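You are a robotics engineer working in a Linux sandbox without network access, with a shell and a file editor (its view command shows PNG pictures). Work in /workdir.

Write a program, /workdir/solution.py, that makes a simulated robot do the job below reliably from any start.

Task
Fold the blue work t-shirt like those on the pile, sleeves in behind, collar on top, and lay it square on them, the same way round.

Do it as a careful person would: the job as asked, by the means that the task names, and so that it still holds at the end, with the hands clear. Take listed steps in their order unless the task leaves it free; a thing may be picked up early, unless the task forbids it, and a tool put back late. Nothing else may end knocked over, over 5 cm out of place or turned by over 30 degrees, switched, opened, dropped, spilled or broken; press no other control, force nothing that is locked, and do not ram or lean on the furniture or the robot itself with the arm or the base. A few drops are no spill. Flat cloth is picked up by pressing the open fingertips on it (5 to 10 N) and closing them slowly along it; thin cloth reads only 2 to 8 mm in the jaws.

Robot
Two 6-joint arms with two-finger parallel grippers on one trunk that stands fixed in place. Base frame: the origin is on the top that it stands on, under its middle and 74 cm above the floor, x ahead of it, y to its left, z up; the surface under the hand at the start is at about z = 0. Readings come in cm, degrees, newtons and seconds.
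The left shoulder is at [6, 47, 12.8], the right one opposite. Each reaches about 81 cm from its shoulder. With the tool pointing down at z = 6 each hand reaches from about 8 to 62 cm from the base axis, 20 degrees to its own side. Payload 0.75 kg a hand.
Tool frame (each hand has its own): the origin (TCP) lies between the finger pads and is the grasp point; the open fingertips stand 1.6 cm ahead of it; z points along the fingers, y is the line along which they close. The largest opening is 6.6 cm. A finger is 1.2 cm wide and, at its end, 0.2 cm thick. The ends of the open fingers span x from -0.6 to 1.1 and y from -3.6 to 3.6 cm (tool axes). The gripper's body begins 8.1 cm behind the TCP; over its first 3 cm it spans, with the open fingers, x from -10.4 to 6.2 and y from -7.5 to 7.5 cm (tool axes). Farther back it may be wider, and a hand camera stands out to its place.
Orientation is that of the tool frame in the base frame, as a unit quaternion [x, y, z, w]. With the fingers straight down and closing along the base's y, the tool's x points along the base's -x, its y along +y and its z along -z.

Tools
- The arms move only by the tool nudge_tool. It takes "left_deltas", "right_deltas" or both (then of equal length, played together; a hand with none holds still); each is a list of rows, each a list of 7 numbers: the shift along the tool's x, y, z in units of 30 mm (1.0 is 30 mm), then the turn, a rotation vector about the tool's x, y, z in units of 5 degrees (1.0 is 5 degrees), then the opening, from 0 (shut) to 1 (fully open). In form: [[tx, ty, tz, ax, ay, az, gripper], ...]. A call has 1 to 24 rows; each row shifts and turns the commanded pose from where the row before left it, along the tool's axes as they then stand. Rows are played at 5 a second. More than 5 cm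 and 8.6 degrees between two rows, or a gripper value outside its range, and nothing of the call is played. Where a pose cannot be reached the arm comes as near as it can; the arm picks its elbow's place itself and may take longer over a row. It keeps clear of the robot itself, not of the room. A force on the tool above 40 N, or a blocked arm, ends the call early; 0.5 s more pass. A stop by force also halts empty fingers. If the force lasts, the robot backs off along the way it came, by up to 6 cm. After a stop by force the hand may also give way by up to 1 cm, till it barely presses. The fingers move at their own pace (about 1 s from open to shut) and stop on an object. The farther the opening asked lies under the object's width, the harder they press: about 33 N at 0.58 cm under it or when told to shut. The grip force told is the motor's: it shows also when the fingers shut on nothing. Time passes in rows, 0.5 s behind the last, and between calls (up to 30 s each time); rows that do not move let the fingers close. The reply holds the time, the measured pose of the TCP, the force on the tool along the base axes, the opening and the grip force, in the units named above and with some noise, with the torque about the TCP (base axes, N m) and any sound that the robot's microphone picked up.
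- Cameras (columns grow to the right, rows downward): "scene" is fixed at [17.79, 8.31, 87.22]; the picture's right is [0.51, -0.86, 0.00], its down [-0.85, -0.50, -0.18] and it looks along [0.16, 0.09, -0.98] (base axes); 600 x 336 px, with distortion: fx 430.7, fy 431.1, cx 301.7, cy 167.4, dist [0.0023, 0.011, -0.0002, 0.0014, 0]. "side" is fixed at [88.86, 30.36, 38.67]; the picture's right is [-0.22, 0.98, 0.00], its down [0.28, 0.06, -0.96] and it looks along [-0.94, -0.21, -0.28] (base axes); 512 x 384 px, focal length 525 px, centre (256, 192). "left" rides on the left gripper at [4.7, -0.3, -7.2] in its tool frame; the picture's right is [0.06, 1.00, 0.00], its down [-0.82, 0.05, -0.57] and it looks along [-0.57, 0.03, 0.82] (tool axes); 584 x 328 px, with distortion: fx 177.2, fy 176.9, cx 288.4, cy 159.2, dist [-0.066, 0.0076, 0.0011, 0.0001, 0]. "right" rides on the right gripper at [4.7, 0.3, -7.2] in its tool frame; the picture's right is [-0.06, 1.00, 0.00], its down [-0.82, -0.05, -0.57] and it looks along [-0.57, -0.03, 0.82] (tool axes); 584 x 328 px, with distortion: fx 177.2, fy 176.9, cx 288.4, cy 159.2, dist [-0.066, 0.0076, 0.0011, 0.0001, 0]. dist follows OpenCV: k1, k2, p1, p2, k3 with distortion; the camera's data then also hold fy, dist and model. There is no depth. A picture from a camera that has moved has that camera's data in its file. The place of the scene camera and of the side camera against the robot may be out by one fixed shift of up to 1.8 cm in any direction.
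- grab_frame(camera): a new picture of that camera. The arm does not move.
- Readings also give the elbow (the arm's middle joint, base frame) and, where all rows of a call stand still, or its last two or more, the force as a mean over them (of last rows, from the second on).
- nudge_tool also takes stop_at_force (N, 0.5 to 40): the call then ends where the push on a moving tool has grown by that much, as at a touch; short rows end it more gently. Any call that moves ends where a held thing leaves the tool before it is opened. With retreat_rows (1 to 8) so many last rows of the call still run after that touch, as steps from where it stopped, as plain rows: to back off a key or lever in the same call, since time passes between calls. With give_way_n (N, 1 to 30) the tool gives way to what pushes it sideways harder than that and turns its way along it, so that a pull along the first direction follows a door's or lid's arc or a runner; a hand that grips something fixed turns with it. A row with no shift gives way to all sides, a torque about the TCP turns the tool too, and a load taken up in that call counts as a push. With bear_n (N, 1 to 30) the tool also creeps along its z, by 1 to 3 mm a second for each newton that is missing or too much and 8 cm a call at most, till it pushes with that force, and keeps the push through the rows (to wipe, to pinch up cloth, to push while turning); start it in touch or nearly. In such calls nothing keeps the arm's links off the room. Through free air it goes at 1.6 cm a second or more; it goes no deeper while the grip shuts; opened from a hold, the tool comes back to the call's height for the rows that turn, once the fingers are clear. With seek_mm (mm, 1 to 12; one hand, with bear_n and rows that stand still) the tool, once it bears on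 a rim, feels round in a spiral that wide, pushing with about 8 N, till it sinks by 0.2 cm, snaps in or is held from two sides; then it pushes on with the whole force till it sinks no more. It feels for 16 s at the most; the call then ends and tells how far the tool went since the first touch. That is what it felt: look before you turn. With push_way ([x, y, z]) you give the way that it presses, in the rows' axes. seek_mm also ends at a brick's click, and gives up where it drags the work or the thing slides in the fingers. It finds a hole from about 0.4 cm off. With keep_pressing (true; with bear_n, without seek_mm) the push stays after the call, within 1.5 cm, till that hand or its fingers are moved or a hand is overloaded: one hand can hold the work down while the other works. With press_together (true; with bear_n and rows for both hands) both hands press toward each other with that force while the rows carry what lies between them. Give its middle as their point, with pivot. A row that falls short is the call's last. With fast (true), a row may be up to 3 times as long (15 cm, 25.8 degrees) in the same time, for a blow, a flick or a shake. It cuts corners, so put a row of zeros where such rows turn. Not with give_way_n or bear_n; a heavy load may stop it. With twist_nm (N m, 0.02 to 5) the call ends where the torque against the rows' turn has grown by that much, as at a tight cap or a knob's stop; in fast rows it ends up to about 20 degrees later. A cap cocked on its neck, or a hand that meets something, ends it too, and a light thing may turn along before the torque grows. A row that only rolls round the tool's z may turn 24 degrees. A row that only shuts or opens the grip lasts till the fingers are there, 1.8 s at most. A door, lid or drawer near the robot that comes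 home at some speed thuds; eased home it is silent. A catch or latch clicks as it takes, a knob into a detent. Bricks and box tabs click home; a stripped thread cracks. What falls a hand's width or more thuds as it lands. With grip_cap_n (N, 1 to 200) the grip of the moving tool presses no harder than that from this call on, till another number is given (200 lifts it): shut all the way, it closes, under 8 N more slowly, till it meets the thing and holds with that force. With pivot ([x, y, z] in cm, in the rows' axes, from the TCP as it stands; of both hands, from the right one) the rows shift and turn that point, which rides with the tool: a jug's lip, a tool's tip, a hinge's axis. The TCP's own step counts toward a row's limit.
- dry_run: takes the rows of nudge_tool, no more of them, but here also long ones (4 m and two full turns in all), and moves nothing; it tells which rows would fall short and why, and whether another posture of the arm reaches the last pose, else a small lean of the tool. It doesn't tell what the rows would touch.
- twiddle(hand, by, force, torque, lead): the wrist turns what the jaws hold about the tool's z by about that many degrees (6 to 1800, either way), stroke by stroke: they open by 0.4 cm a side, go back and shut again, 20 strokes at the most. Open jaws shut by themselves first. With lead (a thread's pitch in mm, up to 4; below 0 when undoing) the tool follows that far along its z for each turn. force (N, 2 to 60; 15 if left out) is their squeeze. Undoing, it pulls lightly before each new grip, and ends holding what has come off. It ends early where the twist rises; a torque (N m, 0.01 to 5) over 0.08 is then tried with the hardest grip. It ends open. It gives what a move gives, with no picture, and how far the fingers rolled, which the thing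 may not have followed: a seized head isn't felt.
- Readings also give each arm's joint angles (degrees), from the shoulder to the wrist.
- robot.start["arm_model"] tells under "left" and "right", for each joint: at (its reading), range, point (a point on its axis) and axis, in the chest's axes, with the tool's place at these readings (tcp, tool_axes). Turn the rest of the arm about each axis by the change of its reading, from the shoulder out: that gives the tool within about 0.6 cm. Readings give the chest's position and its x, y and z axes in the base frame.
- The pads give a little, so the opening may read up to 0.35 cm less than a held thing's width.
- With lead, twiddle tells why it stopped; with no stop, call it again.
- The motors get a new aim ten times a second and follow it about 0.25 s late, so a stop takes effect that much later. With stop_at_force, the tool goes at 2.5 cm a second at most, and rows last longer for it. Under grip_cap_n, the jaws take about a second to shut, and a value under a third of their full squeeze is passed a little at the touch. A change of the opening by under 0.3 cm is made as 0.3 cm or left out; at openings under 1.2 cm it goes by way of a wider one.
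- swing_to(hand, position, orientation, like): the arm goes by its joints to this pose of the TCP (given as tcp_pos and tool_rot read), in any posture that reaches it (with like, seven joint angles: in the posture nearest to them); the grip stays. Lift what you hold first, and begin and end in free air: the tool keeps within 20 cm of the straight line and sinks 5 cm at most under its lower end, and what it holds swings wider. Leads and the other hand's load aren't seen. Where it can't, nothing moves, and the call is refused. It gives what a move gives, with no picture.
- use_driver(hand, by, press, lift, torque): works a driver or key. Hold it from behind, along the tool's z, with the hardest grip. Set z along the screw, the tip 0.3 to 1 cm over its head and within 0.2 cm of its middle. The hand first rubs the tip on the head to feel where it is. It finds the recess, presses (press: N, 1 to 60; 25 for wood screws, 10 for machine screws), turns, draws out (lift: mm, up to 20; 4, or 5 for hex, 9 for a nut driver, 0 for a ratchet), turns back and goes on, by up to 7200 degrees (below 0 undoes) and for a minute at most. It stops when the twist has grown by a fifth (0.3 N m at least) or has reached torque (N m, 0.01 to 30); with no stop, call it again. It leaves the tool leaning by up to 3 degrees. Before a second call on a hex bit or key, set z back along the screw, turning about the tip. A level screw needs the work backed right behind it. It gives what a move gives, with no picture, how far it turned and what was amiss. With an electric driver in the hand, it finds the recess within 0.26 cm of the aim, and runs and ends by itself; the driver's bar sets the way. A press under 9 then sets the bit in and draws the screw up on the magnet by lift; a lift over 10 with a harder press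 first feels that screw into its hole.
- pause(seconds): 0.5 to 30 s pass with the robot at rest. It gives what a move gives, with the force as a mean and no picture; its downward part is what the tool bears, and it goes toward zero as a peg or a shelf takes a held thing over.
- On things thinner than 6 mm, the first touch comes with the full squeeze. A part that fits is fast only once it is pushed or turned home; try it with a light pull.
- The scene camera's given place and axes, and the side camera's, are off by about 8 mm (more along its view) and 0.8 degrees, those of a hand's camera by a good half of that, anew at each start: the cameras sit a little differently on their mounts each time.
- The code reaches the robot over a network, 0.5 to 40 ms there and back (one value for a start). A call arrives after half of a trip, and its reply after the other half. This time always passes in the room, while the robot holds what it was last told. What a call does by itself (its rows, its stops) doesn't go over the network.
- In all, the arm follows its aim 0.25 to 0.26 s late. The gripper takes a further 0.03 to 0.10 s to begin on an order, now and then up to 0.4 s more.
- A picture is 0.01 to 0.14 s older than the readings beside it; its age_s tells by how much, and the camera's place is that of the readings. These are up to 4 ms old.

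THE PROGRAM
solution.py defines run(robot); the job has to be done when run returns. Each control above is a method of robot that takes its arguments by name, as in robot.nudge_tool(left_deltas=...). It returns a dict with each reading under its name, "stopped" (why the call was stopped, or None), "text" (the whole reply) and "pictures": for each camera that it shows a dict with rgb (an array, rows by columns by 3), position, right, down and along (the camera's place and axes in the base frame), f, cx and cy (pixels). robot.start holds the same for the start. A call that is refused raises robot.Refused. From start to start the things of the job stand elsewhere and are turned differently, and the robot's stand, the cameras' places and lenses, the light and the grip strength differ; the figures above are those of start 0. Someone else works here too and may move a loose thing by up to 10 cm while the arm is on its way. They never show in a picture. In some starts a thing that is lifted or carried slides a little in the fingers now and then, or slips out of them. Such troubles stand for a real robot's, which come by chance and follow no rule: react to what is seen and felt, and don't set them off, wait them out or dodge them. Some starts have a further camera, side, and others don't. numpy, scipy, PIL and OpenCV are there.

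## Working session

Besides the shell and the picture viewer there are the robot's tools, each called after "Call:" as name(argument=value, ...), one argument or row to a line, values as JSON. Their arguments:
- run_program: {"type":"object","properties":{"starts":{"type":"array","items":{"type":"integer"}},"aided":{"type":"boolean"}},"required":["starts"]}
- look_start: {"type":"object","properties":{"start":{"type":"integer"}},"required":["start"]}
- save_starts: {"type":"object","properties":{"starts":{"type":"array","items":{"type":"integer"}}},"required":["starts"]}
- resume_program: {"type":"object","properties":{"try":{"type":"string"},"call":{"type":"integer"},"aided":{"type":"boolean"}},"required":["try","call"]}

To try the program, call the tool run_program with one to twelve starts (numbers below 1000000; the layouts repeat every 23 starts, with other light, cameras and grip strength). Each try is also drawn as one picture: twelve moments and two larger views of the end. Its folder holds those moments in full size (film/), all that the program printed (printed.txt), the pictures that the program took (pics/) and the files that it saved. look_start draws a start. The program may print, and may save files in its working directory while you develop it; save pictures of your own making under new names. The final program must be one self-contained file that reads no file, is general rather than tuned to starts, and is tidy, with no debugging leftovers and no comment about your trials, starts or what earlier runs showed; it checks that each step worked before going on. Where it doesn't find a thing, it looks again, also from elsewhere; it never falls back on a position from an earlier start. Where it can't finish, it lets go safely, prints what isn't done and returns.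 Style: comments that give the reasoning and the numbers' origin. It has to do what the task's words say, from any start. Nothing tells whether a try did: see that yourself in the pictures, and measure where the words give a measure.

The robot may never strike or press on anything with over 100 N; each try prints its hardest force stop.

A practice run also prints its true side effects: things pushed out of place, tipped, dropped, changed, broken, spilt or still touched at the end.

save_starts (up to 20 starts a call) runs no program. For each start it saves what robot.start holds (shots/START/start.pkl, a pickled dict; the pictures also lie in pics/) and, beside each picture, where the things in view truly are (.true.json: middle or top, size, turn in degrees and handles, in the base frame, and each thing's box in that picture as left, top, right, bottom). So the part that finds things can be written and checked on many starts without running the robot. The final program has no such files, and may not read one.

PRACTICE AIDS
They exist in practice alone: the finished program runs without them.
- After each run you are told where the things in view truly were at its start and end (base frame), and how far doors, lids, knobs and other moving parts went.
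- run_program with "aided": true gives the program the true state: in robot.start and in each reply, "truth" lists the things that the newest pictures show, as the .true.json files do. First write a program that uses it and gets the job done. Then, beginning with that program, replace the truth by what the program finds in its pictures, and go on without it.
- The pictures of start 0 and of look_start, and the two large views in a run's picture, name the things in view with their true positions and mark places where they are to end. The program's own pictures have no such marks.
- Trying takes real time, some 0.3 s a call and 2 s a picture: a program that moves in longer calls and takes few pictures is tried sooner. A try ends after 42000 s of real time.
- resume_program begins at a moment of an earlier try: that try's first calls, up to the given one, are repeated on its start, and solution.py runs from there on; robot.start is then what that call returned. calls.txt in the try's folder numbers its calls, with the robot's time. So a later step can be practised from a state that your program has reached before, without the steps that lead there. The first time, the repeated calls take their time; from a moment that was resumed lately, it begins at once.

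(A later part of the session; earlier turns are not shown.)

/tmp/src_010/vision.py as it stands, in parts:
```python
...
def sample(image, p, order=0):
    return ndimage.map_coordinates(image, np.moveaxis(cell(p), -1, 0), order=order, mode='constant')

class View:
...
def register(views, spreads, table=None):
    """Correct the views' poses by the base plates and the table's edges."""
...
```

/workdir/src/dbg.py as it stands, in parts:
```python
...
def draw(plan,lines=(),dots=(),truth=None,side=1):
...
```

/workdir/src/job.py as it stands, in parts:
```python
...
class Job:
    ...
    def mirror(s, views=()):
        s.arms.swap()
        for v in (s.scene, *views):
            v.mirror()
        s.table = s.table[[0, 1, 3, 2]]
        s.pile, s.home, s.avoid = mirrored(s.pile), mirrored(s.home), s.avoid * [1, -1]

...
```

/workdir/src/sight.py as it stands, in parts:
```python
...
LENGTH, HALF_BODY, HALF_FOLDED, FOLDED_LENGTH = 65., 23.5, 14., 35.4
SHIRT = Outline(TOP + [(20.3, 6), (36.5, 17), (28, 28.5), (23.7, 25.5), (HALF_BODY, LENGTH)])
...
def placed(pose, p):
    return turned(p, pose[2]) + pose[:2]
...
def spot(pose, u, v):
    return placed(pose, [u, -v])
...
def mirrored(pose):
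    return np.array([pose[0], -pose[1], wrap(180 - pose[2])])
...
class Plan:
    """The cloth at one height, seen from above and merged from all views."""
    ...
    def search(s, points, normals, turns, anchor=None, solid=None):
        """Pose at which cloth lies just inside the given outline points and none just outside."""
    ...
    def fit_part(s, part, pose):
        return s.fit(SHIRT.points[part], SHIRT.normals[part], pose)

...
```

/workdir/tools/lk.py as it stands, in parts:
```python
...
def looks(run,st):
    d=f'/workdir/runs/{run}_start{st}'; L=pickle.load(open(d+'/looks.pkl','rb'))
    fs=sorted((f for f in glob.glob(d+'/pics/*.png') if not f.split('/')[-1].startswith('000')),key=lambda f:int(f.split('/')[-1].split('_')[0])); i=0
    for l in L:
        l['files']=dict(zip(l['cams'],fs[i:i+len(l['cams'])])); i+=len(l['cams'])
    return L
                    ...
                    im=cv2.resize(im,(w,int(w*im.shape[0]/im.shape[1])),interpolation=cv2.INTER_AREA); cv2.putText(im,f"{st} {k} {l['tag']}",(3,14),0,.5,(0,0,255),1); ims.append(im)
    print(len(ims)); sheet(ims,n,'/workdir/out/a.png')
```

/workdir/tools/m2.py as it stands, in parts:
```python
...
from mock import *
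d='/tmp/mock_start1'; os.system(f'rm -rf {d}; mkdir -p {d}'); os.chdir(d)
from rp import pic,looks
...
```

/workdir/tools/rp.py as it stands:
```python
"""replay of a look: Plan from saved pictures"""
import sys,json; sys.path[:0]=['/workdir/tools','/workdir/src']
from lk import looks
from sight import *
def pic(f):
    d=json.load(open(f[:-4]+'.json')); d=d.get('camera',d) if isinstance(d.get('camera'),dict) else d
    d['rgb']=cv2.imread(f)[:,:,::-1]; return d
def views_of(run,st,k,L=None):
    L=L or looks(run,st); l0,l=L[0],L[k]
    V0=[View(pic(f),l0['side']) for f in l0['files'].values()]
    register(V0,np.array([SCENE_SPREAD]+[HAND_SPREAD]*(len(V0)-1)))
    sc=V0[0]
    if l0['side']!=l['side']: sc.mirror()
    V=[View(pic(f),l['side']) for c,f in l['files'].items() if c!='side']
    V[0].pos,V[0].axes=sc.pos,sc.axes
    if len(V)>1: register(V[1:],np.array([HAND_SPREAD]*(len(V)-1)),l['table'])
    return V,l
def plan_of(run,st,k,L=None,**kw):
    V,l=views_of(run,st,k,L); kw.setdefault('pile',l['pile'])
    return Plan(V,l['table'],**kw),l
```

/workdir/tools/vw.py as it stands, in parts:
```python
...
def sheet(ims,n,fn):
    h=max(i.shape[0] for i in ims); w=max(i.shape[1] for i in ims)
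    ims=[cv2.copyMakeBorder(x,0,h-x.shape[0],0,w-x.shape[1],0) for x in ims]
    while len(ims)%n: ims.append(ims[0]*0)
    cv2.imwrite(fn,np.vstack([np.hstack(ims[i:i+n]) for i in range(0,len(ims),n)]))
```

View /workdir/out/b.png

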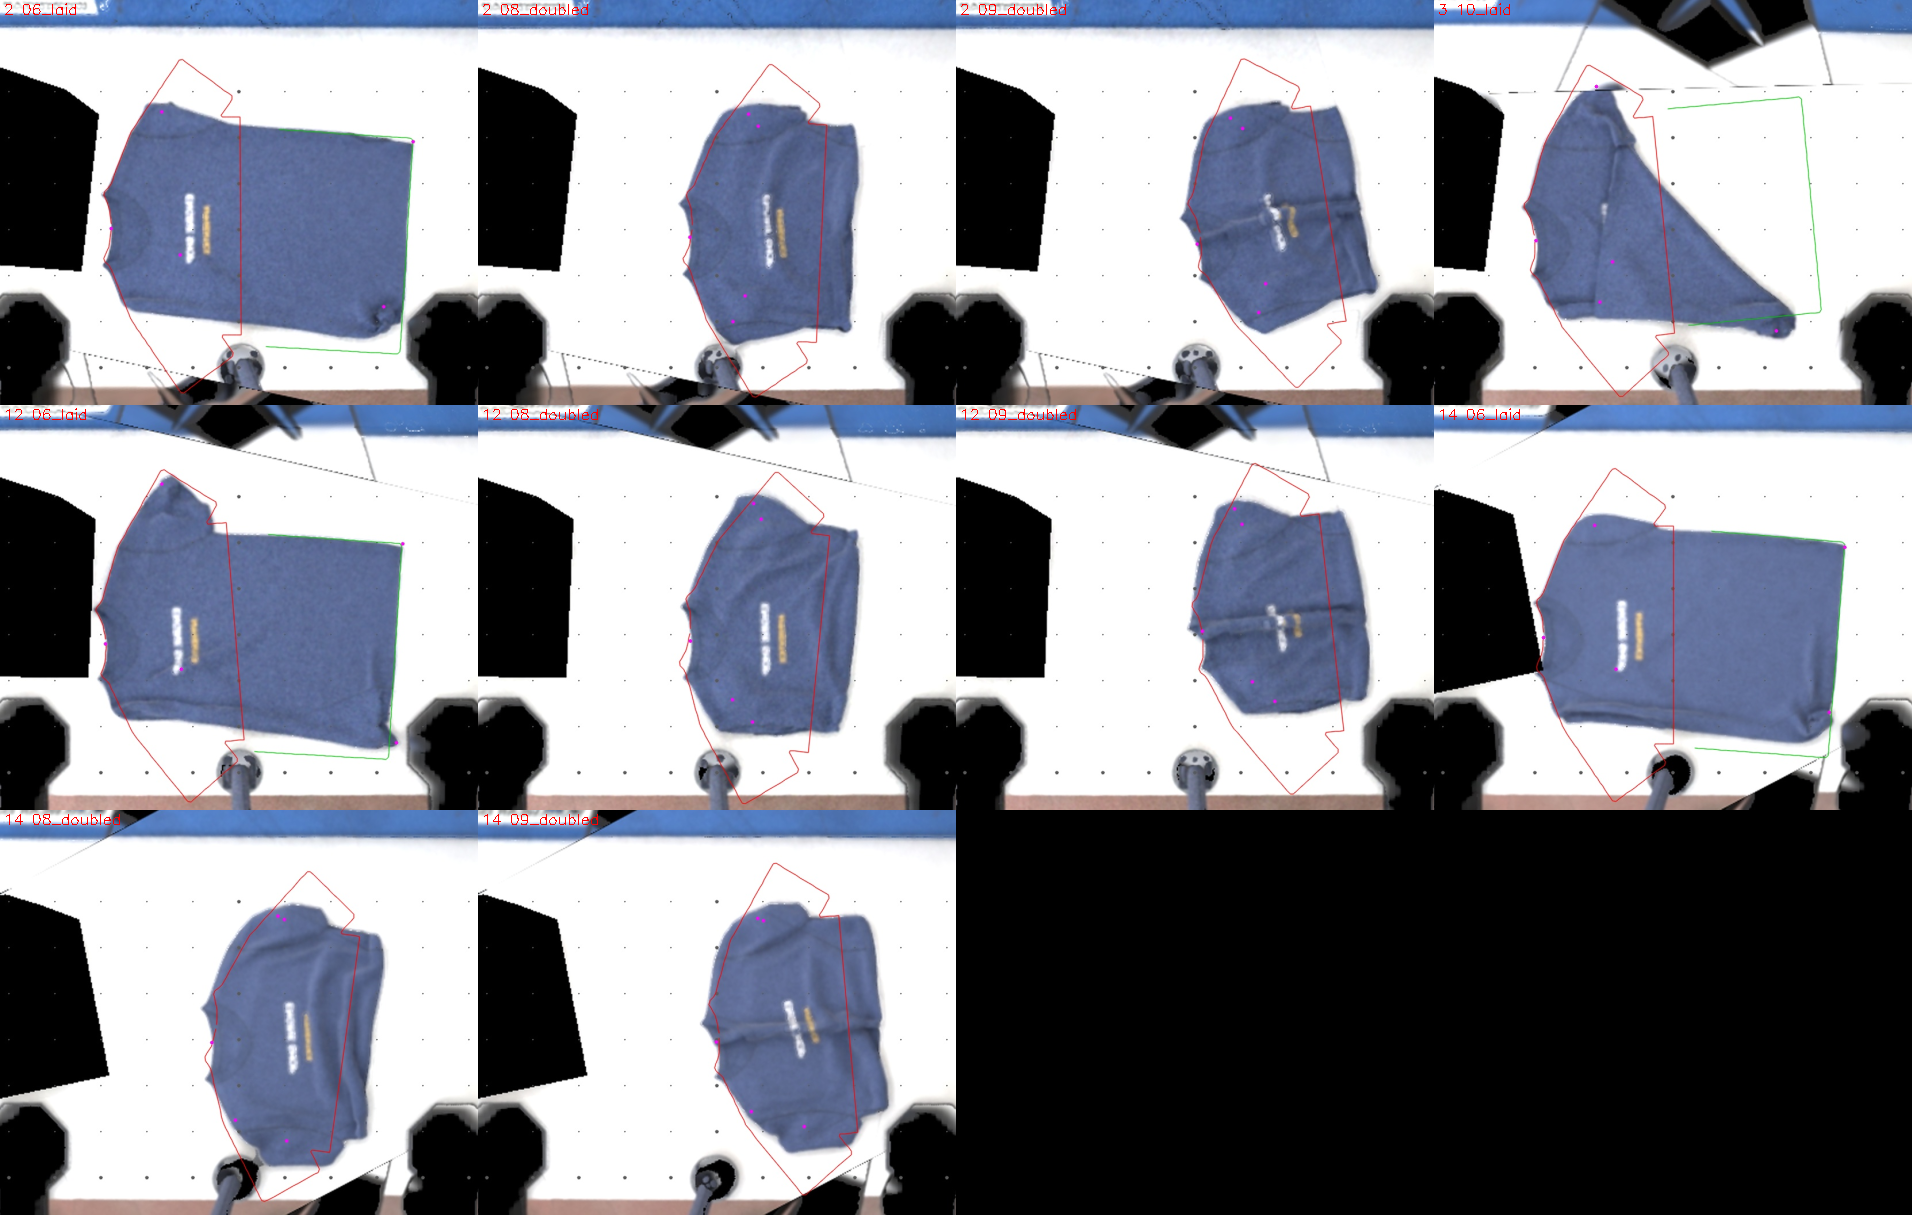

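View /workdir/runs/019_start7/film.png

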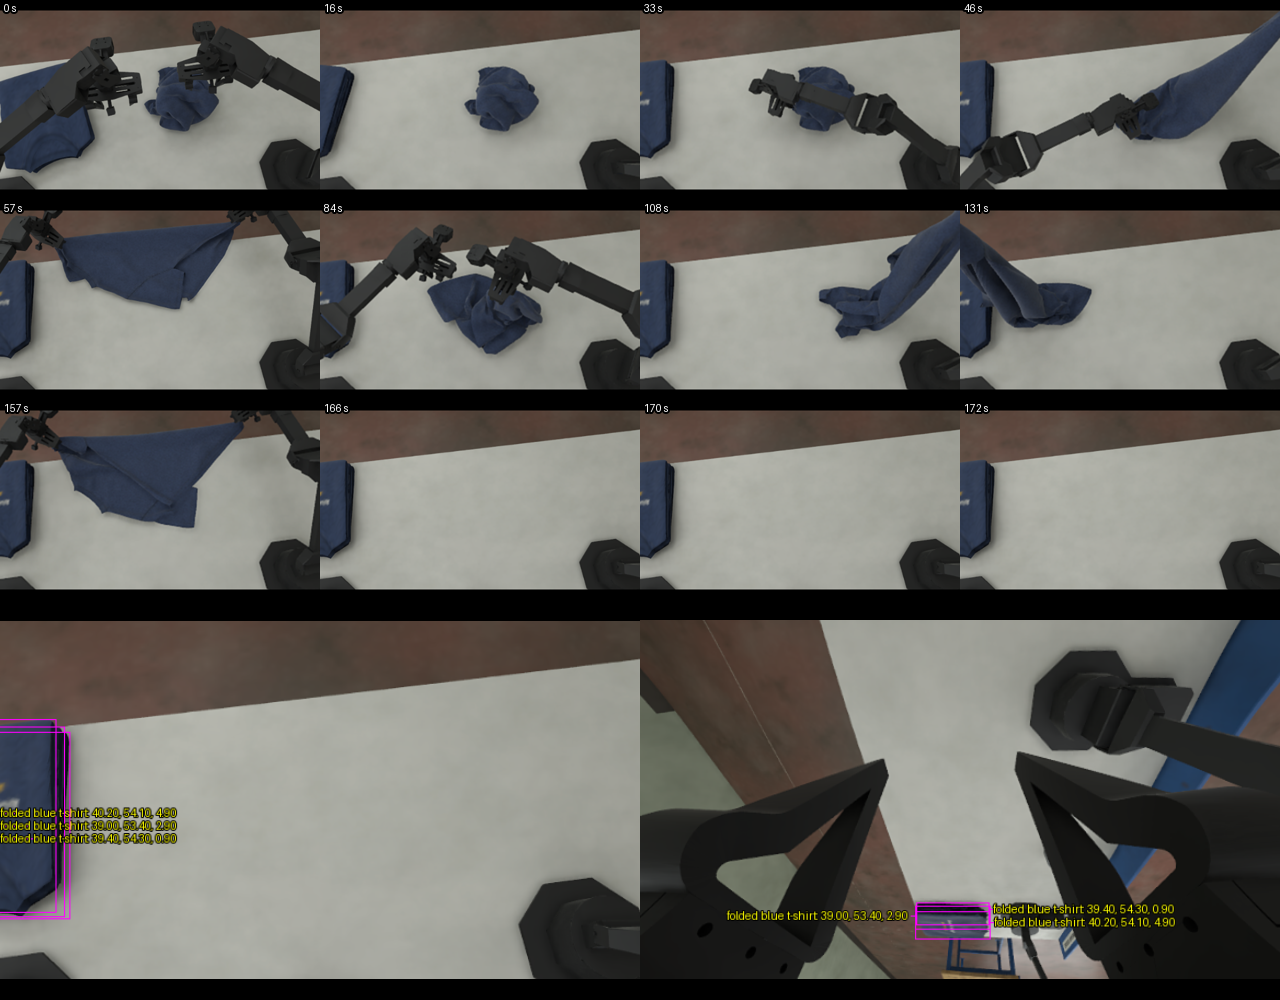

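```bash
cd /workdir; cp src/job.py old/job_019.py; cat > tools/t_lobe.py <<'E'
import sys,os,pickle; sys.path[:0]=['/workdir/tools','/workdir/src']; os.makedirs('/tmp/mock_start1',exist_ok=True); os.chdir('/tmp/mock_start1')
from rp import pic,looks
from job import *
import dbg
from vw import sheet
def scene_of(L):
    vs=[View(pic(L[1]['files'][c]),1) for c in L[1]['cams']]+[View(pic(L[0]['files'][c]),1) for c in L[0]['cams']]
    t=register(vs,np.array([SCENE_SPREAD]+[HAND_SPREAD]*4)); return vs[0],t
def judge(plan,held):
    part=(U<9)&(V<40)
    pose=plan.search(SHIRT.points[part],SHIRT.normals[part],range(30,66,5),(np.array([-HALF_BODY+2,-LENGTH+2]),held,7))
    pose,sh=plan.fit_part((U<8)&(U>-30)&(V<14),pose)
    on=lambda p:(lambda q:float((sample(plan.trusted,q)*(np.abs(sample(plan.distance,q,1))<1)).mean()))(placed(pose,SHIRT.points[p]))
    return pose,sh,on((np.abs(U)<9)&(V<5)),on((U<-9)&(U>-30)&(V<14)),on((U<-23)&(V>14)&(V<36)),np.linalg.norm(spot(pose,-HALF_BODY+2,LENGTH-2)-held)
ims=[]
for st in sys.argv[2:]:
    L=looks(sys.argv[1],st); sc,tb=scene_of(L); prev=None
    for k,l in enumerate(L):
        if l['tag']!='lobe2': continue
        if L[k-1]['tag']=='lobe2': continue
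        v=View(pic(l['files']['scene']),1); v.pos,v.axes=sc.pos.copy(),sc.axes.copy(); R=[]
        for side in (1,-1):
            same=side==l['side']
            held=l['pose']['N'][:2] if same else l['pose']['P'][:2]*[1,-1]
            plan=Plan([v],tb if side==1 else tb[[0,1,3,2]],pile=l['pile'] if same else mirrored(l['pile']))
            R.append((judge(plan,held),plan,side)); v.mirror()
        R.sort(key=lambda r:-(r[0][2]+r[0][3]+r[0][4]/2))
        j,plan,side=R[0]
        im=dbg.draw(plan,[placed(j[0],SHIRT.corners)],[spot(j[0],-17.2,7.1)],l['truth'],side)[int(7*8):int(72*8),50*8:150*8]
        im=cv2.resize(im,None,fx=.4,fy=.4,interpolation=cv2.INTER_AREA)
        cv2.putText(im,f'{st}/{k} '+' '.join(f'{x:.2f}' for x in j[1:5])+f' d{j[5]:.0f} a{j[0][2]:.0f}',(3,190),0,.45,(0,0,255),1); cv2.putText(im,' '.join(f'{x:.2f}' for x in R[1][0][1:5]),(40,204),0,.4,(0,120,0),1); ims.append(im)
sheet(ims,6,'/workdir/out/a.png')
E
python3 tools/t_lobe.py 019 0 1 2 3 4 5 7 8 9 12 14 16
```

```text
(no output)
```

View /workdir/out/a.png

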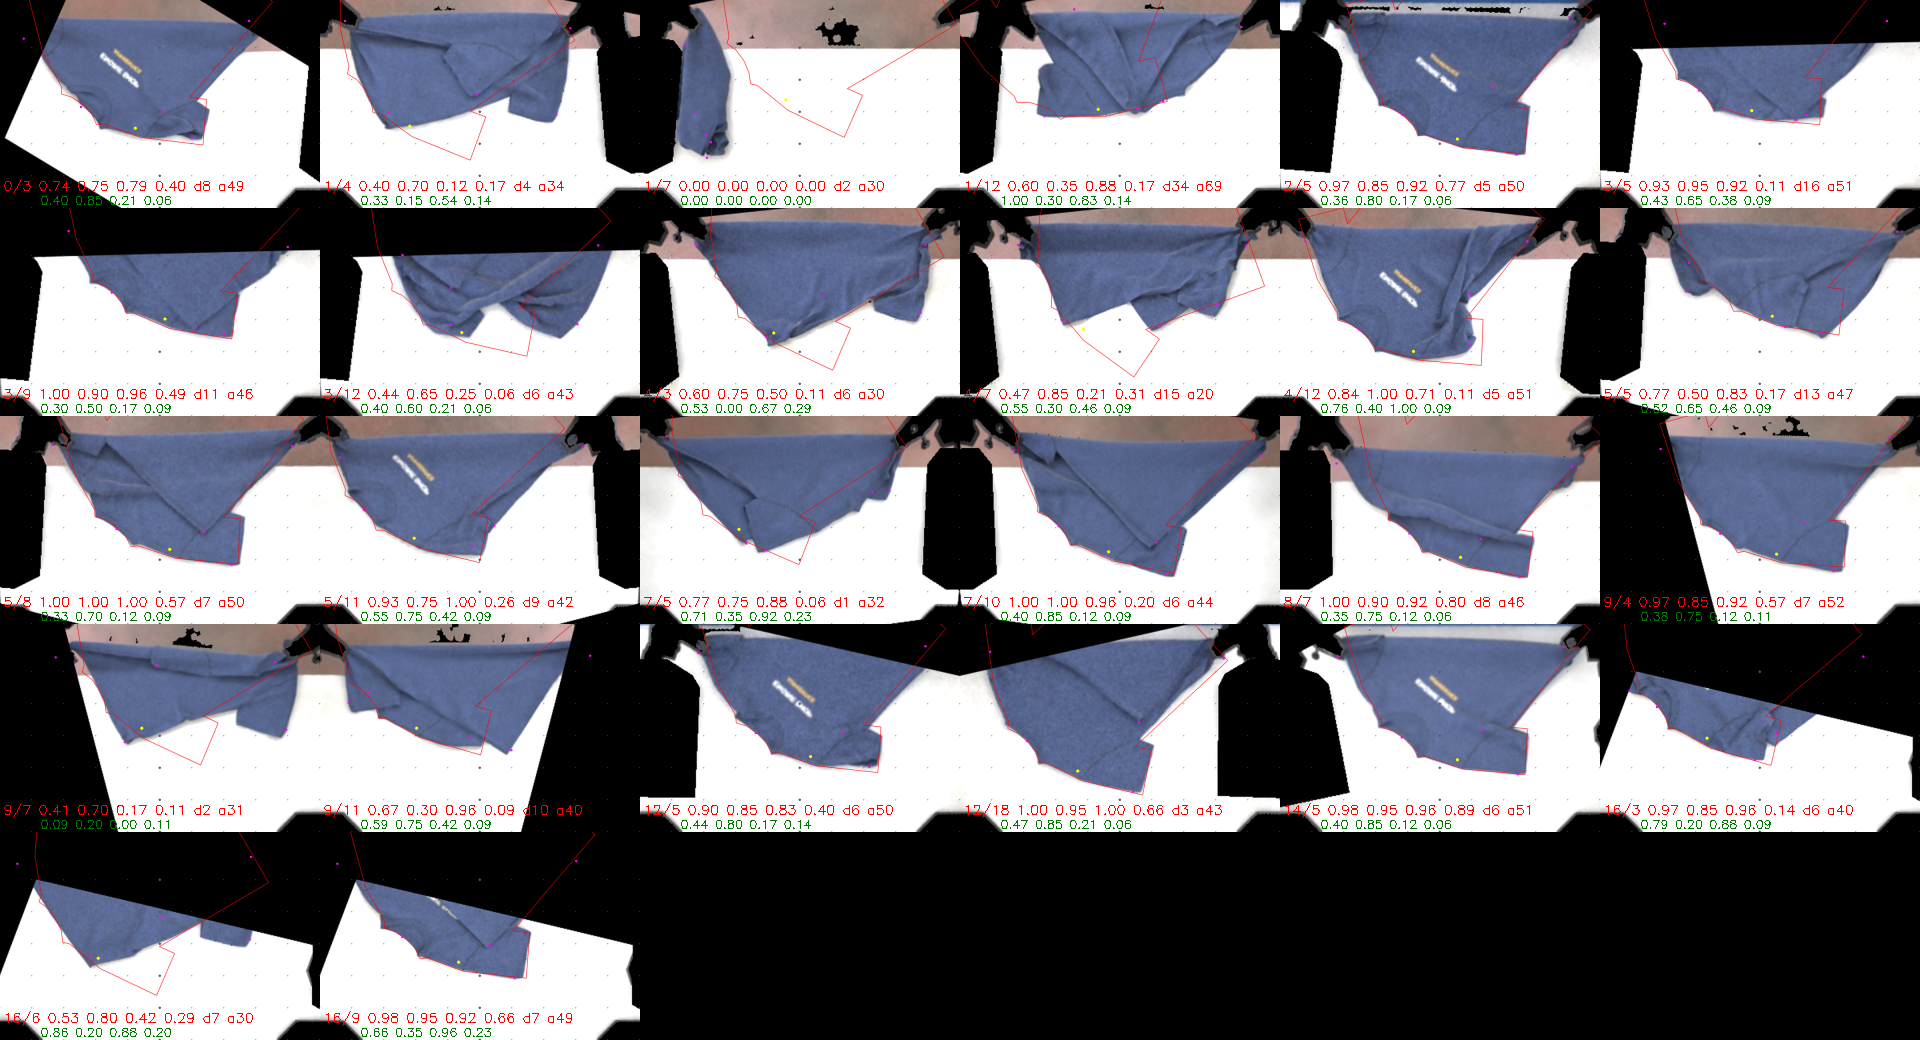

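```bash
cd /workdir; wc -l src/*.py; cat src/job.py
```

```text
  166 src/arms.py
   43 src/dbg.py
  441 src/job.py
   64 src/shove.py
  163 src/sight.py
  146 src/vision.py
   28 src/xp.py
 1051 total
from shove import *
import copy

LOOKOUT = {h: [30, 50 * SIGN[h], 40, -90 * SIGN[h], 1, 0, 0] for h in BOTH}
INK_V = 18.25
PACKET_LENGTH = 36.3
HEM_HALF = 28.7
SHOULDER_HOLD = 17.2, 7.1
DIAGONAL = 66.
CAP = 200  # DBG
U, V = SHIRT.u, SHIRT.v

def inward(plan, tip):
    near = GRID[plan.cloth & (np.linalg.norm(GRID - tip, axis=-1) < 4)]
    if not len(near):
        raise Stopped('no cloth where it should lie')
    return unit(near.mean(0) - tip)

def bluntness(plan, scale=3):
    return np.where(plan.cloth, cv2.GaussianBlur(plan.cloth.astype(np.float32), (0, 0), scale * PX), np.inf)

def tips(plan):
    """Tips of the cloth's outline, the sharpest first."""
    around, found = bluntness(plan), []
    around = np.where(around < .45, around - .7 * bluntness(plan, 10).clip(0, 1), np.inf)
    while len(found) < 6 and around.min() < np.inf:
        found.append(GRID[np.unravel_index(around.argmin(), around.shape)])
        around[np.linalg.norm(GRID - found[-1], axis=-1) < 8] = np.inf
    return found

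def hem_corners(plan):
    part = np.hypot(U - HALF_BODY, V - LENGTH) < 22
    points = SHIRT.points[part] - [HALF_BODY, -LENGTH]
    pose, share = plan.fit(points, SHIRT.normals[part], plan.search(points, SHIRT.normals[part], range(0, 360, 10)))
    log('  # corner', rr(pose), round(share, 2))  # DBG
    return [pose[:2]] if share > .9 else []

def at_tip(plan, tip, inset):
    into = inward(plan, tip)
    return (*(tip + inset * into), angle(into) + 90)

def edge_at(plan, pose, side, v):
    """u of the cloth's edge on one side."""
    return local(pose, plan.rim(spot(pose, 0, v), pose[2] + 90 - 90 * side))[0]

def find_print(plan, pose):
    """Middle of the white line of print near where it belongs, or None."""
    u, v = np.moveaxis(local(pose, GRID) * [1, -1], -1, 0)
    chest = plan.cloth & (plan.distance < -2) & (np.abs(u) < 15) & (np.abs(v - INK_V - 2) < 11)
    white, yellow = plan.ink(chest) if chest.any() else ([], [])
    log('  # ink', len(white) / PX**2, len(yellow) / PX**2)  # DBG
    if min(len(white), len(yellow)) < 2 * PX**2:
        return None
    return placed(pose, np.percentile(local(pose, white), [4, 96], axis=0).mean(0))

def find_open(plan):
    """Pose of the hem of a shirt that lies open with its collar toward +y, and how well it fits."""
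    part = (U > -12) & (U < 30)
    pose = plan.search(SHIRT.points[part], SHIRT.normals[part], range(-30, 31, 5), (np.zeros(2), np.array([31, 32]), 25))
    pose, whole = plan.fit_part(part, pose)
    hem, hem_share = plan.fit_part((U > -10) & (V > 40), pose)
    top, top_share = plan.fit_near(SHIRT, pose, 14, 4, 15)
    return hem, hem_share, top, top_share

class Job:
    def __init__(s, robot):
        s.robot, s.arms = robot, Arms(robot)
        s.table = s.pile = s.scene = None
        s.misses, s.avoid = 0, np.full(2, 999.)

    def mirror(s, views=()):
        s.arms.swap()
        for v in (s.scene, *views):
            v.mirror()
        s.table = s.table[[0, 1, 3, 2]]
        s.pile, s.home, s.avoid = mirrored(s.pile), mirrored(s.home), s.avoid * [1, -1]

    def face_pile(s):
        if s.home[1] < 0:
            s.mirror()

    def shoot(s, hands, lean=0):
        a, poses = s.arms, {h: LOOKOUT[h][:6] + [lean * SIGN[h]] for h in hands}
        if any(np.abs(a.pose[h] - poses[h]).max() > 1 for h in hands):
            a.go(poses, step=13)
        cameras = ['scene'] * (not lean) + [a.name[h] for h in hands]
        replies = [s.robot.grab_frame(camera=c) for c in cameras]
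        remember(s, replies)  # DBG
        return [View(r['pictures'][c], a.side) for r, c in zip(replies, cameras)]

    def views(s, hands=BOTH):
        views = s.shoot(hands)
        views[0].pos, views[0].axes = s.scene.pos, s.scene.axes
        if hands:
            register(views[1:], np.array([HAND_SPREAD] * len(hands)), s.table)
        return views

    def look(s, hands=BOTH, z=.4, hanging=False):
        return Plan(s.views(hands), s.table, z, s.pile, hanging)

    def survey(s):
        s.arms.go({h: [None, None, max(28, s.arms.pose[h][2])] for h in BOTH})
        outward = s.shoot(BOTH, 22)
        views = s.shoot(BOTH) + outward
        s.table = register(views, np.array([SCENE_SPREAD] + [HAND_SPREAD] * 4))
        s.scene = copy.copy(views[0])
        s.pile, cover = find_pile(views, s.table)
        s.home = s.pile.copy()
        log('  # table', rr(s.table), 'pile', rr(s.pile), cover, [v.marks for v in views])  # DBG
        return views

    def far_edge(s):
        return np.nan_to_num(s.table[0], nan=70)

    def push_pile(s, shove, hand, lean):
        a = s.arms
        _, touch, facing = shoved(s.pile, shove, .5)
        off = wrap(facing - azimuth(hand, touch))
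        off -= 180 * np.sign(off) * (abs(off) + abs(facing - shoved(s.pile, shove)[2]) > 135)
        twist = azimuth(hand, touch) + off - facing
        def at(share, clear, z):
            _, touch, facing = shoved(s.pile, shove, share)
            return {hand: [*(touch - clear * heading(facing)), z, facing + twist, 1, *lean * heading(facing)]}
        a.go(at(0, 4, 21), at(0, 4, 11), {**at(0, 4, 4.2), 'step': 3}, ease=57)
        try:
            a.go(*[at(share, 1, 2.3) for share in np.linspace(0, 1, 2 + int(shove[3] / 1.8))], {'rows': 1}, step=4, ease=57)
        finally:
            back = a.pose[hand][:2] - 3 * heading(a.pose[hand][3] - twist)
            a.go({hand: [*back, 4]}, {hand: [*back, 22]}, {hand: LOOKOUT[hand]}, ease=57)

    def slide_pile(s, goal, slack, views, loaded=False):
        top, lean = PILE_TOP + 2 * loaded, 22 * loaded
        for _ in range(8):
            if misfit(s.pile, goal, slack) < 1:
                break
            cloth = GRID[::12, ::12][Plan(views, s.table, pile=s.pile, hanging=True).cloth[::12, ::12]]
            shove, hand = plan_shove(s.pile, goal, slack, s.table, cloth[:0] if loaded else cloth, lean)
            if shove is None and misfit(s.pile, goal, slack) > 1.6:
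                shove, hand = plan_shove(s.pile, goal, slack, s.table + 5, cloth[:0], lean / 2)
            if shove is None:
                break
            guess = shoved(s.pile, shove)[0]
            log('  # shove', rr(s.pile), rr(shove), hand, 'goal', rr(goal))  # DBG
            try:
                s.push_pile(shove, hand, lean)
            except Stopped as why:
                log('STOPPED push', why)  # DBG
                guess = shoved(s.pile, shove, .5)[0]
            views = s.views()
            seen, cover = find_pile(views, s.table, guess, top)
            s.pile = guess if seen is None else seen
            log('  # pile', rr(s.pile), 'wanted', rr(guess), round(cover, 2))  # DBG
        return views

    def make_room(s, views):
        if s.home[1] < 0:
            s.mirror(views)
        if s.pile[1] < 49:
            place = [39., min(54, np.nan_to_num(s.table[2], nan=99) - 17.7), 90 * np.sign(wrap(s.home[2]))]
            views = s.slide_pile(np.array(place), [5, 2.5, 12], views)
        return views

    def middle(s, margin=0.):
        return np.sign(s.pile[1]) * min(np.clip(abs(s.pile[1]) - 51, -3, 0), -margin)

    def pair(s, x, y, z, span):
        return {h: [np.broadcast_to(x, 2)[i], y + SIGN[h] * span / 2, z, None, 0, 0, 0] for i, h in enumerate(BOTH)}

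    def stretch(s, x, y, z, span, step, most):
        a = s.arms
        way = s.pair(x, y, z, span)
        a.go({h: [None, None, max(15, a.pose[h][2]), None, 0] for h in BOTH}, {h: way[h][:3] + [OUT, 0, 0, 0] for h in BOTH}, step=7)
        while True:
            reached = np.linalg.norm(a.at(P) - a.at(N))
            if span - reached > 2 or span >= most:
                log('  # span', round(reached, 1))  # DBG
                return reached
            span += step
            a.go(s.pair(x, y, z, span))

    def take_corner(s, views):
        a = s.arms
        plan = Plan(views, s.table, pile=s.pile, hanging=True)
        fresh = [tip for tip in tips(plan) if np.linalg.norm(tip - s.avoid) > 11]
        spots = [at_tip(plan, tip, 2.6) for tip in hem_corners(plan) + fresh]
        note('heap', plan, dots=[p[:2] for p in spots[:2]])  # DBG
        choices = [(p, min(BOTH, key=lambda h: radius(h, p[:2]))) for p in spots if p[0] < s.far_edge() - 2]
        choices = [(p, hand) for p, hand in choices if can_pinch(hand, p)]
        if not choices:
            raise Stopped('no corner of the shirt is in reach')
        place, hand = choices[s.misses % len(choices)]
        s.misses += 1
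        a.pinch({hand: place}, gap=.55, wish=20 * np.cos(np.radians(place[2] - 90 - azimuth(hand, place))), above=14)
        a.go({hand: [None, None, 25, None, 0]}, step=6)
        s.misses = 0
        if hand == P:
            s.mirror()

    def take_tail(s):
        a = s.arms
        a.go({N: [None, None, max(25, a.pose[N][2]), None, 0, 0, 0]}, {N: [28, -24, 77, OUT], P: LOOKOUT[P]}, step=8)
        for top, start in (75, -9), (61, 2), (47, 10):
            a.go({N: [27, start, top, OUT], 'step': 4}, {'rows': 3}, {N: [34, start - 31, top - 26, OUT]}, step=4.9)
            plan = s.look([P], hanging=True)
            cloth = GRID[plan.cloth]
            if len(cloth):
                place = at_tip(plan, cloth[(cloth @ [-.2, 1]).argmax()], 3.)
                note('tail', plan, dots=[place[:2]])  # DBG
                if can_pinch(P, place) and place[1] > start - 20:
                    a.pinch({P: place}, gap=.6)
                    return s.stretch(36, s.middle(5), 52, top - 21, 4.5, 76)
        raise Stopped('the tail is not to be seen')

    def find_shoulder(s):
        """With the diagonal trailed over the table; mirrors so that N has the hem's corner."""
        views, part, found = s.views([]), (U < 5) & (V < 34), []
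        for _ in range(2):
            plan = Plan(views, s.table, pile=s.pile)
            pose = plan.search(SHIRT.points[part], SHIRT.normals[part], range(25, 70, 5), (np.array([-HALF_BODY, -LENGTH]), s.arms.at(N)[:2], 12))
            pose, share = plan.fit_near(SHIRT, pose, -18, 6, 17)
            found.append((share, (*spot(pose, -SHOULDER_HOLD[0], SHOULDER_HOLD[1]), pose[2] + 20)))
            note('lobe' + str(len(found)), plan, [placed(pose, SHIRT.corners)], [found[-1][1][:2]], pose=pose, share=share)  # DBG
            s.mirror(views)
        share, place = max(found)
        if share < .85 or not can_pinch(P, place):
            return None
        if share > found[0][0]:
            s.mirror()
        return place

    def take_shoulder(s, span):
        a, y, far = s.arms, s.middle(6), min(s.far_edge() + 7, 67)
        for again in range(3):
            if again and ST % 2:
                a.go(s.pair(40, y, 54, span), step=7)
                a.go(*[s.pair(40 + dx, y, 54 - dz, span - 3) for dx, dz in [(6, 0), (-6, 8)] * 3], step=14)
            elif again:
                a.go(s.pair(62, y, 46, span), {'rows': 2}, s.pair(42, y, 24, span), s.pair(24, y, 12, span), step=4.9)
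            a.go(s.pair(22, y, 50, span), {'rows': 2}, *[s.pair(x, y, z, span) for x, z in ((40, 30), (56, 12), (far, 6))], step=4.9)
            place = s.find_shoulder()
            if place:
                a.release([P])
                a.pinch({P: place})
                return s.stretch(46, s.middle(), 54, 50, 4, 66)

    def lay(s, span):
        a, y, ends = s.arms, s.middle(), np.array([13.5, 10.5])
        a.go(s.pair(66, y, 52, span), {'rows': 2}, step=5)
        a.go(*[s.pair(ends + x, y, z, span) for x, z in ((39, 33), (19, 11), (5, 3), (0, 2.2))], step=4.9)
        a.release(BOTH)

    def lay_from_corner(s):
        a = s.arms
        for _ in range(5):
            s.cap()  # DBG
            span = s.take_tail()
            side = a.side
            span = s.take_shoulder(span) if span > DIAGONAL else None
            if span and 49 < span < 62:
                return s.lay(span - 1)
            a.release([N], up=4)
            s.mirror()
        raise Stopped('the corners are not found')

    def cap(s):  # DBG
        if s.arms.last['time'] > CAP: raise Stopped('dev cap')  # DBG

    def spread(s, views):
        a = s.arms
        for _ in range(6):
            found = []
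            for _ in range(2):
                plan = Plan(views, s.table, pile=s.pile)
                found.append((plan, *find_open(plan)))
                s.mirror(views)
            flipped = sum(found[1][2::2]) > sum(found[0][2::2])
            if flipped:
                s.mirror(views)
            plan, hem, hem_share, top, top_share = found[flipped]
            ink = find_print(plan, hem) if hem_share > .8 else None
            near = [edge_at(plan, hem, -1, v) for v in (37, 55)]
            if plan.area > 1500:  # DBG
                note('laid', plan, [placed(top, SHIRT.points[V < 30]), placed(hem, SHIRT.points[V > 35])], hem=hem, top=top, shares=[hem_share, top_share], ink=[] if ink is None else local(hem, ink), near=near)  # DBG
            if ink is not None and np.linalg.norm(ink - spot(hem, 0, INK_V - 1)) < 5 and max(near) < -19:
                return plan, hem
            s.cap()  # DBG
            far = {P: (*spot(top, *SHOULDER_HOLD), top[2] - 20), N: (*spot(hem, HALF_BODY - 2.2, LENGTH - 2.2), hem[2] + 45)}
            if min(hem_share, top_share) > .8 and all(can_pinch(h, p) and p[0] < s.far_edge() - 2 for h, p in far.items()):
                a.pinch(far)
                s.lay(s.stretch(46, s.middle(), 54, 50, 4, 66) - 1)
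            else:
                s.take_corner(views)
                s.lay_from_corner()
            views = s.views()
        raise Stopped('the shirt does not lie flat yet')

    def rod(s, stretch):
        """Poses for both hands that carry what they hold as on a rod; and the rod's present middle and direction."""
        a = s.arms
        between, twist = a.pose[P][:2] - a.pose[N][:2], {h: a.pose[h][3] for h in BOTH}
        half, held = (np.linalg.norm(between) + stretch) / 2, angle(between)
        def line(middle, z, turn, toe=0., lean=0.):
            return {h: [*(middle + SIGN[h] * half * heading(turn)), z, twist[h] + wrap(turn - held), 0,
                        *(lean * heading(turn - 90) - SIGN[h] * toe * heading(turn))] for h in BOTH}
        return line, a.pose[N][:2] + between / 2, held

    def double(s, plan, hem):
        a, v = s.arms, LENGTH - HEM_HALF
        near, far = (spot(hem, edge_at(plan, hem, side, v) - 1.7 * side, v) for side in (-1, 1))
        across = heading(hem[2])
        near += across * max(0, 9.5 - near[0])
        far -= across * max(0, far[0] - s.far_edge() + 2)
        note('tuck', plan, dots=[near, far])  # DBG
        if s.home[1] < 0:
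            s.mirror()
            near, far, hem = near * [1, -1], far * [1, -1], mirrored(hem)
        if not (can_pinch(P, near) and can_pinch(N, far)):
            raise Stopped('the side seams are out of reach')
        a.pinch({P: (*near, hem[2] + 90), N: (*far, hem[2] + 90)})
        line, middle, held = s.rod(.4)
        collar_up = heading(hem[2] + 90)[1] > 0
        start, end = np.array([[30.4, -27.5], [33.6, 9.2]])[::-1 if collar_up else 1]
        turn = angle(start - end) - 90
        rod = 180 + wrap(turn, 180)
        swing = [line(middle + (start - middle) * k, 40, held + wrap(rod - held) * k) for k in np.linspace(0, 1, 7)]
        a.go(line(middle, 10, held), *swing, {'rows': 3}, step=4.5, ease=58.5)
        snap(s, 'hang', ('scene',))  # DBG
        a.go(*[line(start + (end - start) * k, z, rod) for k, z in ((.64, 15), (.9, 5.5), (1, 3))], {'rows': 1}, step=4, ease=58.5)
        a.release(BOTH)
        return np.r_[start, turn]

    def see_doubled(s, guess):
        """Pose of the doubled shirt's neck, and its length."""
        plan = s.look(z=.7)
        ends = [plan.rim(spot(guess, u, 22), guess[2] - 90) for u in (-12, 12)]
        pose = np.r_[guess[:2], angle(ends[1] - ends[0])]
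        ink = find_print(plan, pose)
        if ink is None:
            note('doubled', plan)  # DBG
            raise Stopped('the chest is not on top')
        pose[:2] = ink - turned([0, -INK_V], pose[2])
        top, share = plan.fit_part((np.abs(U) < 16) & (V < 7), pose)
        length = -local(pose, np.mean(ends, 0))[1]
        sides = np.array([[edge_at(plan, pose, side, v) for v in (10, 20, length - 4)] for side in (-1, 1)])
        note('doubled', plan, [placed(pose, SHIRT.points[V < 30])], pose=pose, top=local(pose, top[:2]), turn=wrap(top[2] - pose[2]), share=share, length=length, left=sides[0], right=sides[1])  # DBG
        if abs(length - PACKET_LENGTH) > 5:
            raise Stopped('the cross fold is out of place')
        return plan, pose, length

    def side_line(s, pose, length):
        near = -np.sign(heading(pose[2])[0])
        return dict(zip(BOTH, sorted((spot(pose, near * 15, v) for v in (11, length - 2.2)), key=lambda p: -p[1])))

    def draw_aside(s, pose, length):
        a = s.arms
        hold = spot(pose, 0, 11 if heading(pose[2] + 90)[1] < 0 else length - 3)
        shift = np.array([36 - spot(pose, 0, 18)[0], -9.5 - s.side_line(pose, length)[P][1]])
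        a.pinch({N: (*hold, pose[2])})
        a.go({N: [*hold, 3]}, {N: [*(hold + shift), 3]}, {N: [None, None, 2.2]}, step=3, ease=58.8)
        a.release([N])
        return pose + [*shift, 0]

    def fetch_pile(s, plan, pose, length):
        end = max(spot(pose, u, v)[1] for u, v in ((-7, 0), (7, 0), (-15, length), (15, length)))
        goal = np.array([36.5, end + 3.5 + 18.4, 180 * (abs(wrap(pose[2])) > 90)])
        views = s.slide_pile(goal, [3.5, 2.5, 10], plan.views)
        if misfit(s.pile, goal, [3.5, 2.5, 10]) > 2:
            raise Stopped('the pile does not come beside the shirt')
        return views

    def fold_sides(s, views, pose, length):
        a = s.arms
        ink = find_print(Plan(views, s.table, .7, s.pile), pose)
        if ink is not None:
            pose = np.r_[ink - turned([0, -INK_V], pose[2]), pose[2]]
        goal = np.r_[spot(s.pile, 0, (PACKET_LENGTH - length - FOLDED_LENGTH) / 2), s.pile[2]]
        plan = Plan(views, s.table, PILE_TOP); ink = find_print(plan, goal); note('ready', plan, [placed(s.pile, PILE.points)], list(s.side_line(pose, length).values()), pose=pose, pile=s.pile, ink=[] if ink is None else local(s.pile, ink))  # DBG
        a.pinch({h: (*p, pose[2]) for h, p in s.side_line(pose, length).items()}, gap=.95, z=.1, wish=8, least=.26)
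        s.lay_on_pile(pose, goal)

    def lay_on_pile(s, pose, goal):
        a = s.arms
        line, middle, held = s.rod(.8)
        turn, v = held + wrap(goal[2] - pose[2]), -local(pose, middle)[1]
        def over(w, z, lean=0.):
            return line(spot(goal, 0, v) + w * heading(turn - 90), PILE_TOP + z, turn, 8, lean)
        out = heading(held - 90)
        a.go(line(middle, 10, held, 8), line(middle + 9 * out, 40, held, 8), line(middle + 10 * out, 56, held, 8), over(-9, 51), {'rows': 4}, step=4.5, ease=58.5)
        snap(s, 'above')  # DBG
        a.go(over(12, 31), {'rows': 1}, step=3.5, ease=58.5)
        snap(s, 'reverse')  # DBG
        a.go(over(2, 22, 10), over(-3, 11, 35), over(-8.5, 5, 50), over(-12.4, 2.8, 50), {'rows': 1}, step=3.5, ease=58.5)
        snap(s, 'down')  # DBG
        a.release(BOTH)

    def inspect(s):
        views = s.views()
        plan = Plan(views, s.table, PILE_TOP + 1.5)
        neck = np.r_[spot(s.pile, 0, -FOLDED_LENGTH / 2), s.pile[2]]
        ink = find_print(Plan(views, s.table, PILE_TOP + 2.5), neck)
        note('done', plan, [placed(s.pile, PILE.points)], pile=s.pile, ink=[] if ink is None else local(s.pile, ink))  # DBG
        snap(s, 'end', ('side',))  # DBG
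        return views

    def recover(s):
        a = s.arms
        keep = [h for h in BOTH if a.holds(h)][-1:]
        for h in BOTH:
            if h not in keep and a.pose[h][4] < 1:
                a.release([h], up=max(0, 16 - a.pose[h][2]))
        for h in keep:
            y = -14 * np.sign(s.pile[1])
            a.go({h: [None, None, max(25, a.pose[h][2]), None, 0, 0, 0]}, {h: [28, 10 * SIGN[h], 66, OUT]}, {h: [32, y, 48, OUT]}, {h: [30, y, 12, OUT]}, step=6)
            a.release(keep)

    def fold(s, plan, hem):
        _, pose, length = s.see_doubled(s.double(plan, hem))
        plan, pose, length = s.see_doubled(s.draw_aside(pose, length))
        s.fold_sides(s.fetch_pile(plan, pose, length), pose, length)
        return s.inspect()

def run(robot):
    job = Job(robot)
    views = job.survey()
    for _ in range(8):
        try:
            views = job.fold(*job.spread(job.make_room(views)))
            break
        except Stopped as why:
            log('STOPPED', why)  # DBG
            if 'dev cap' in str(why) or robot_time(job) > CAP: return  # DBG
            try:
                job.recover()
            except Stopped as why:
                log('STOPPED in recover', why)  # DBG
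            views = job.views()
    else:
        print('Not done')
        return  # DBG
    views = job.slide_pile(job.home, [3.2, 3.2, 18], views, loaded=True)
    job.inspect()  # DBG
```

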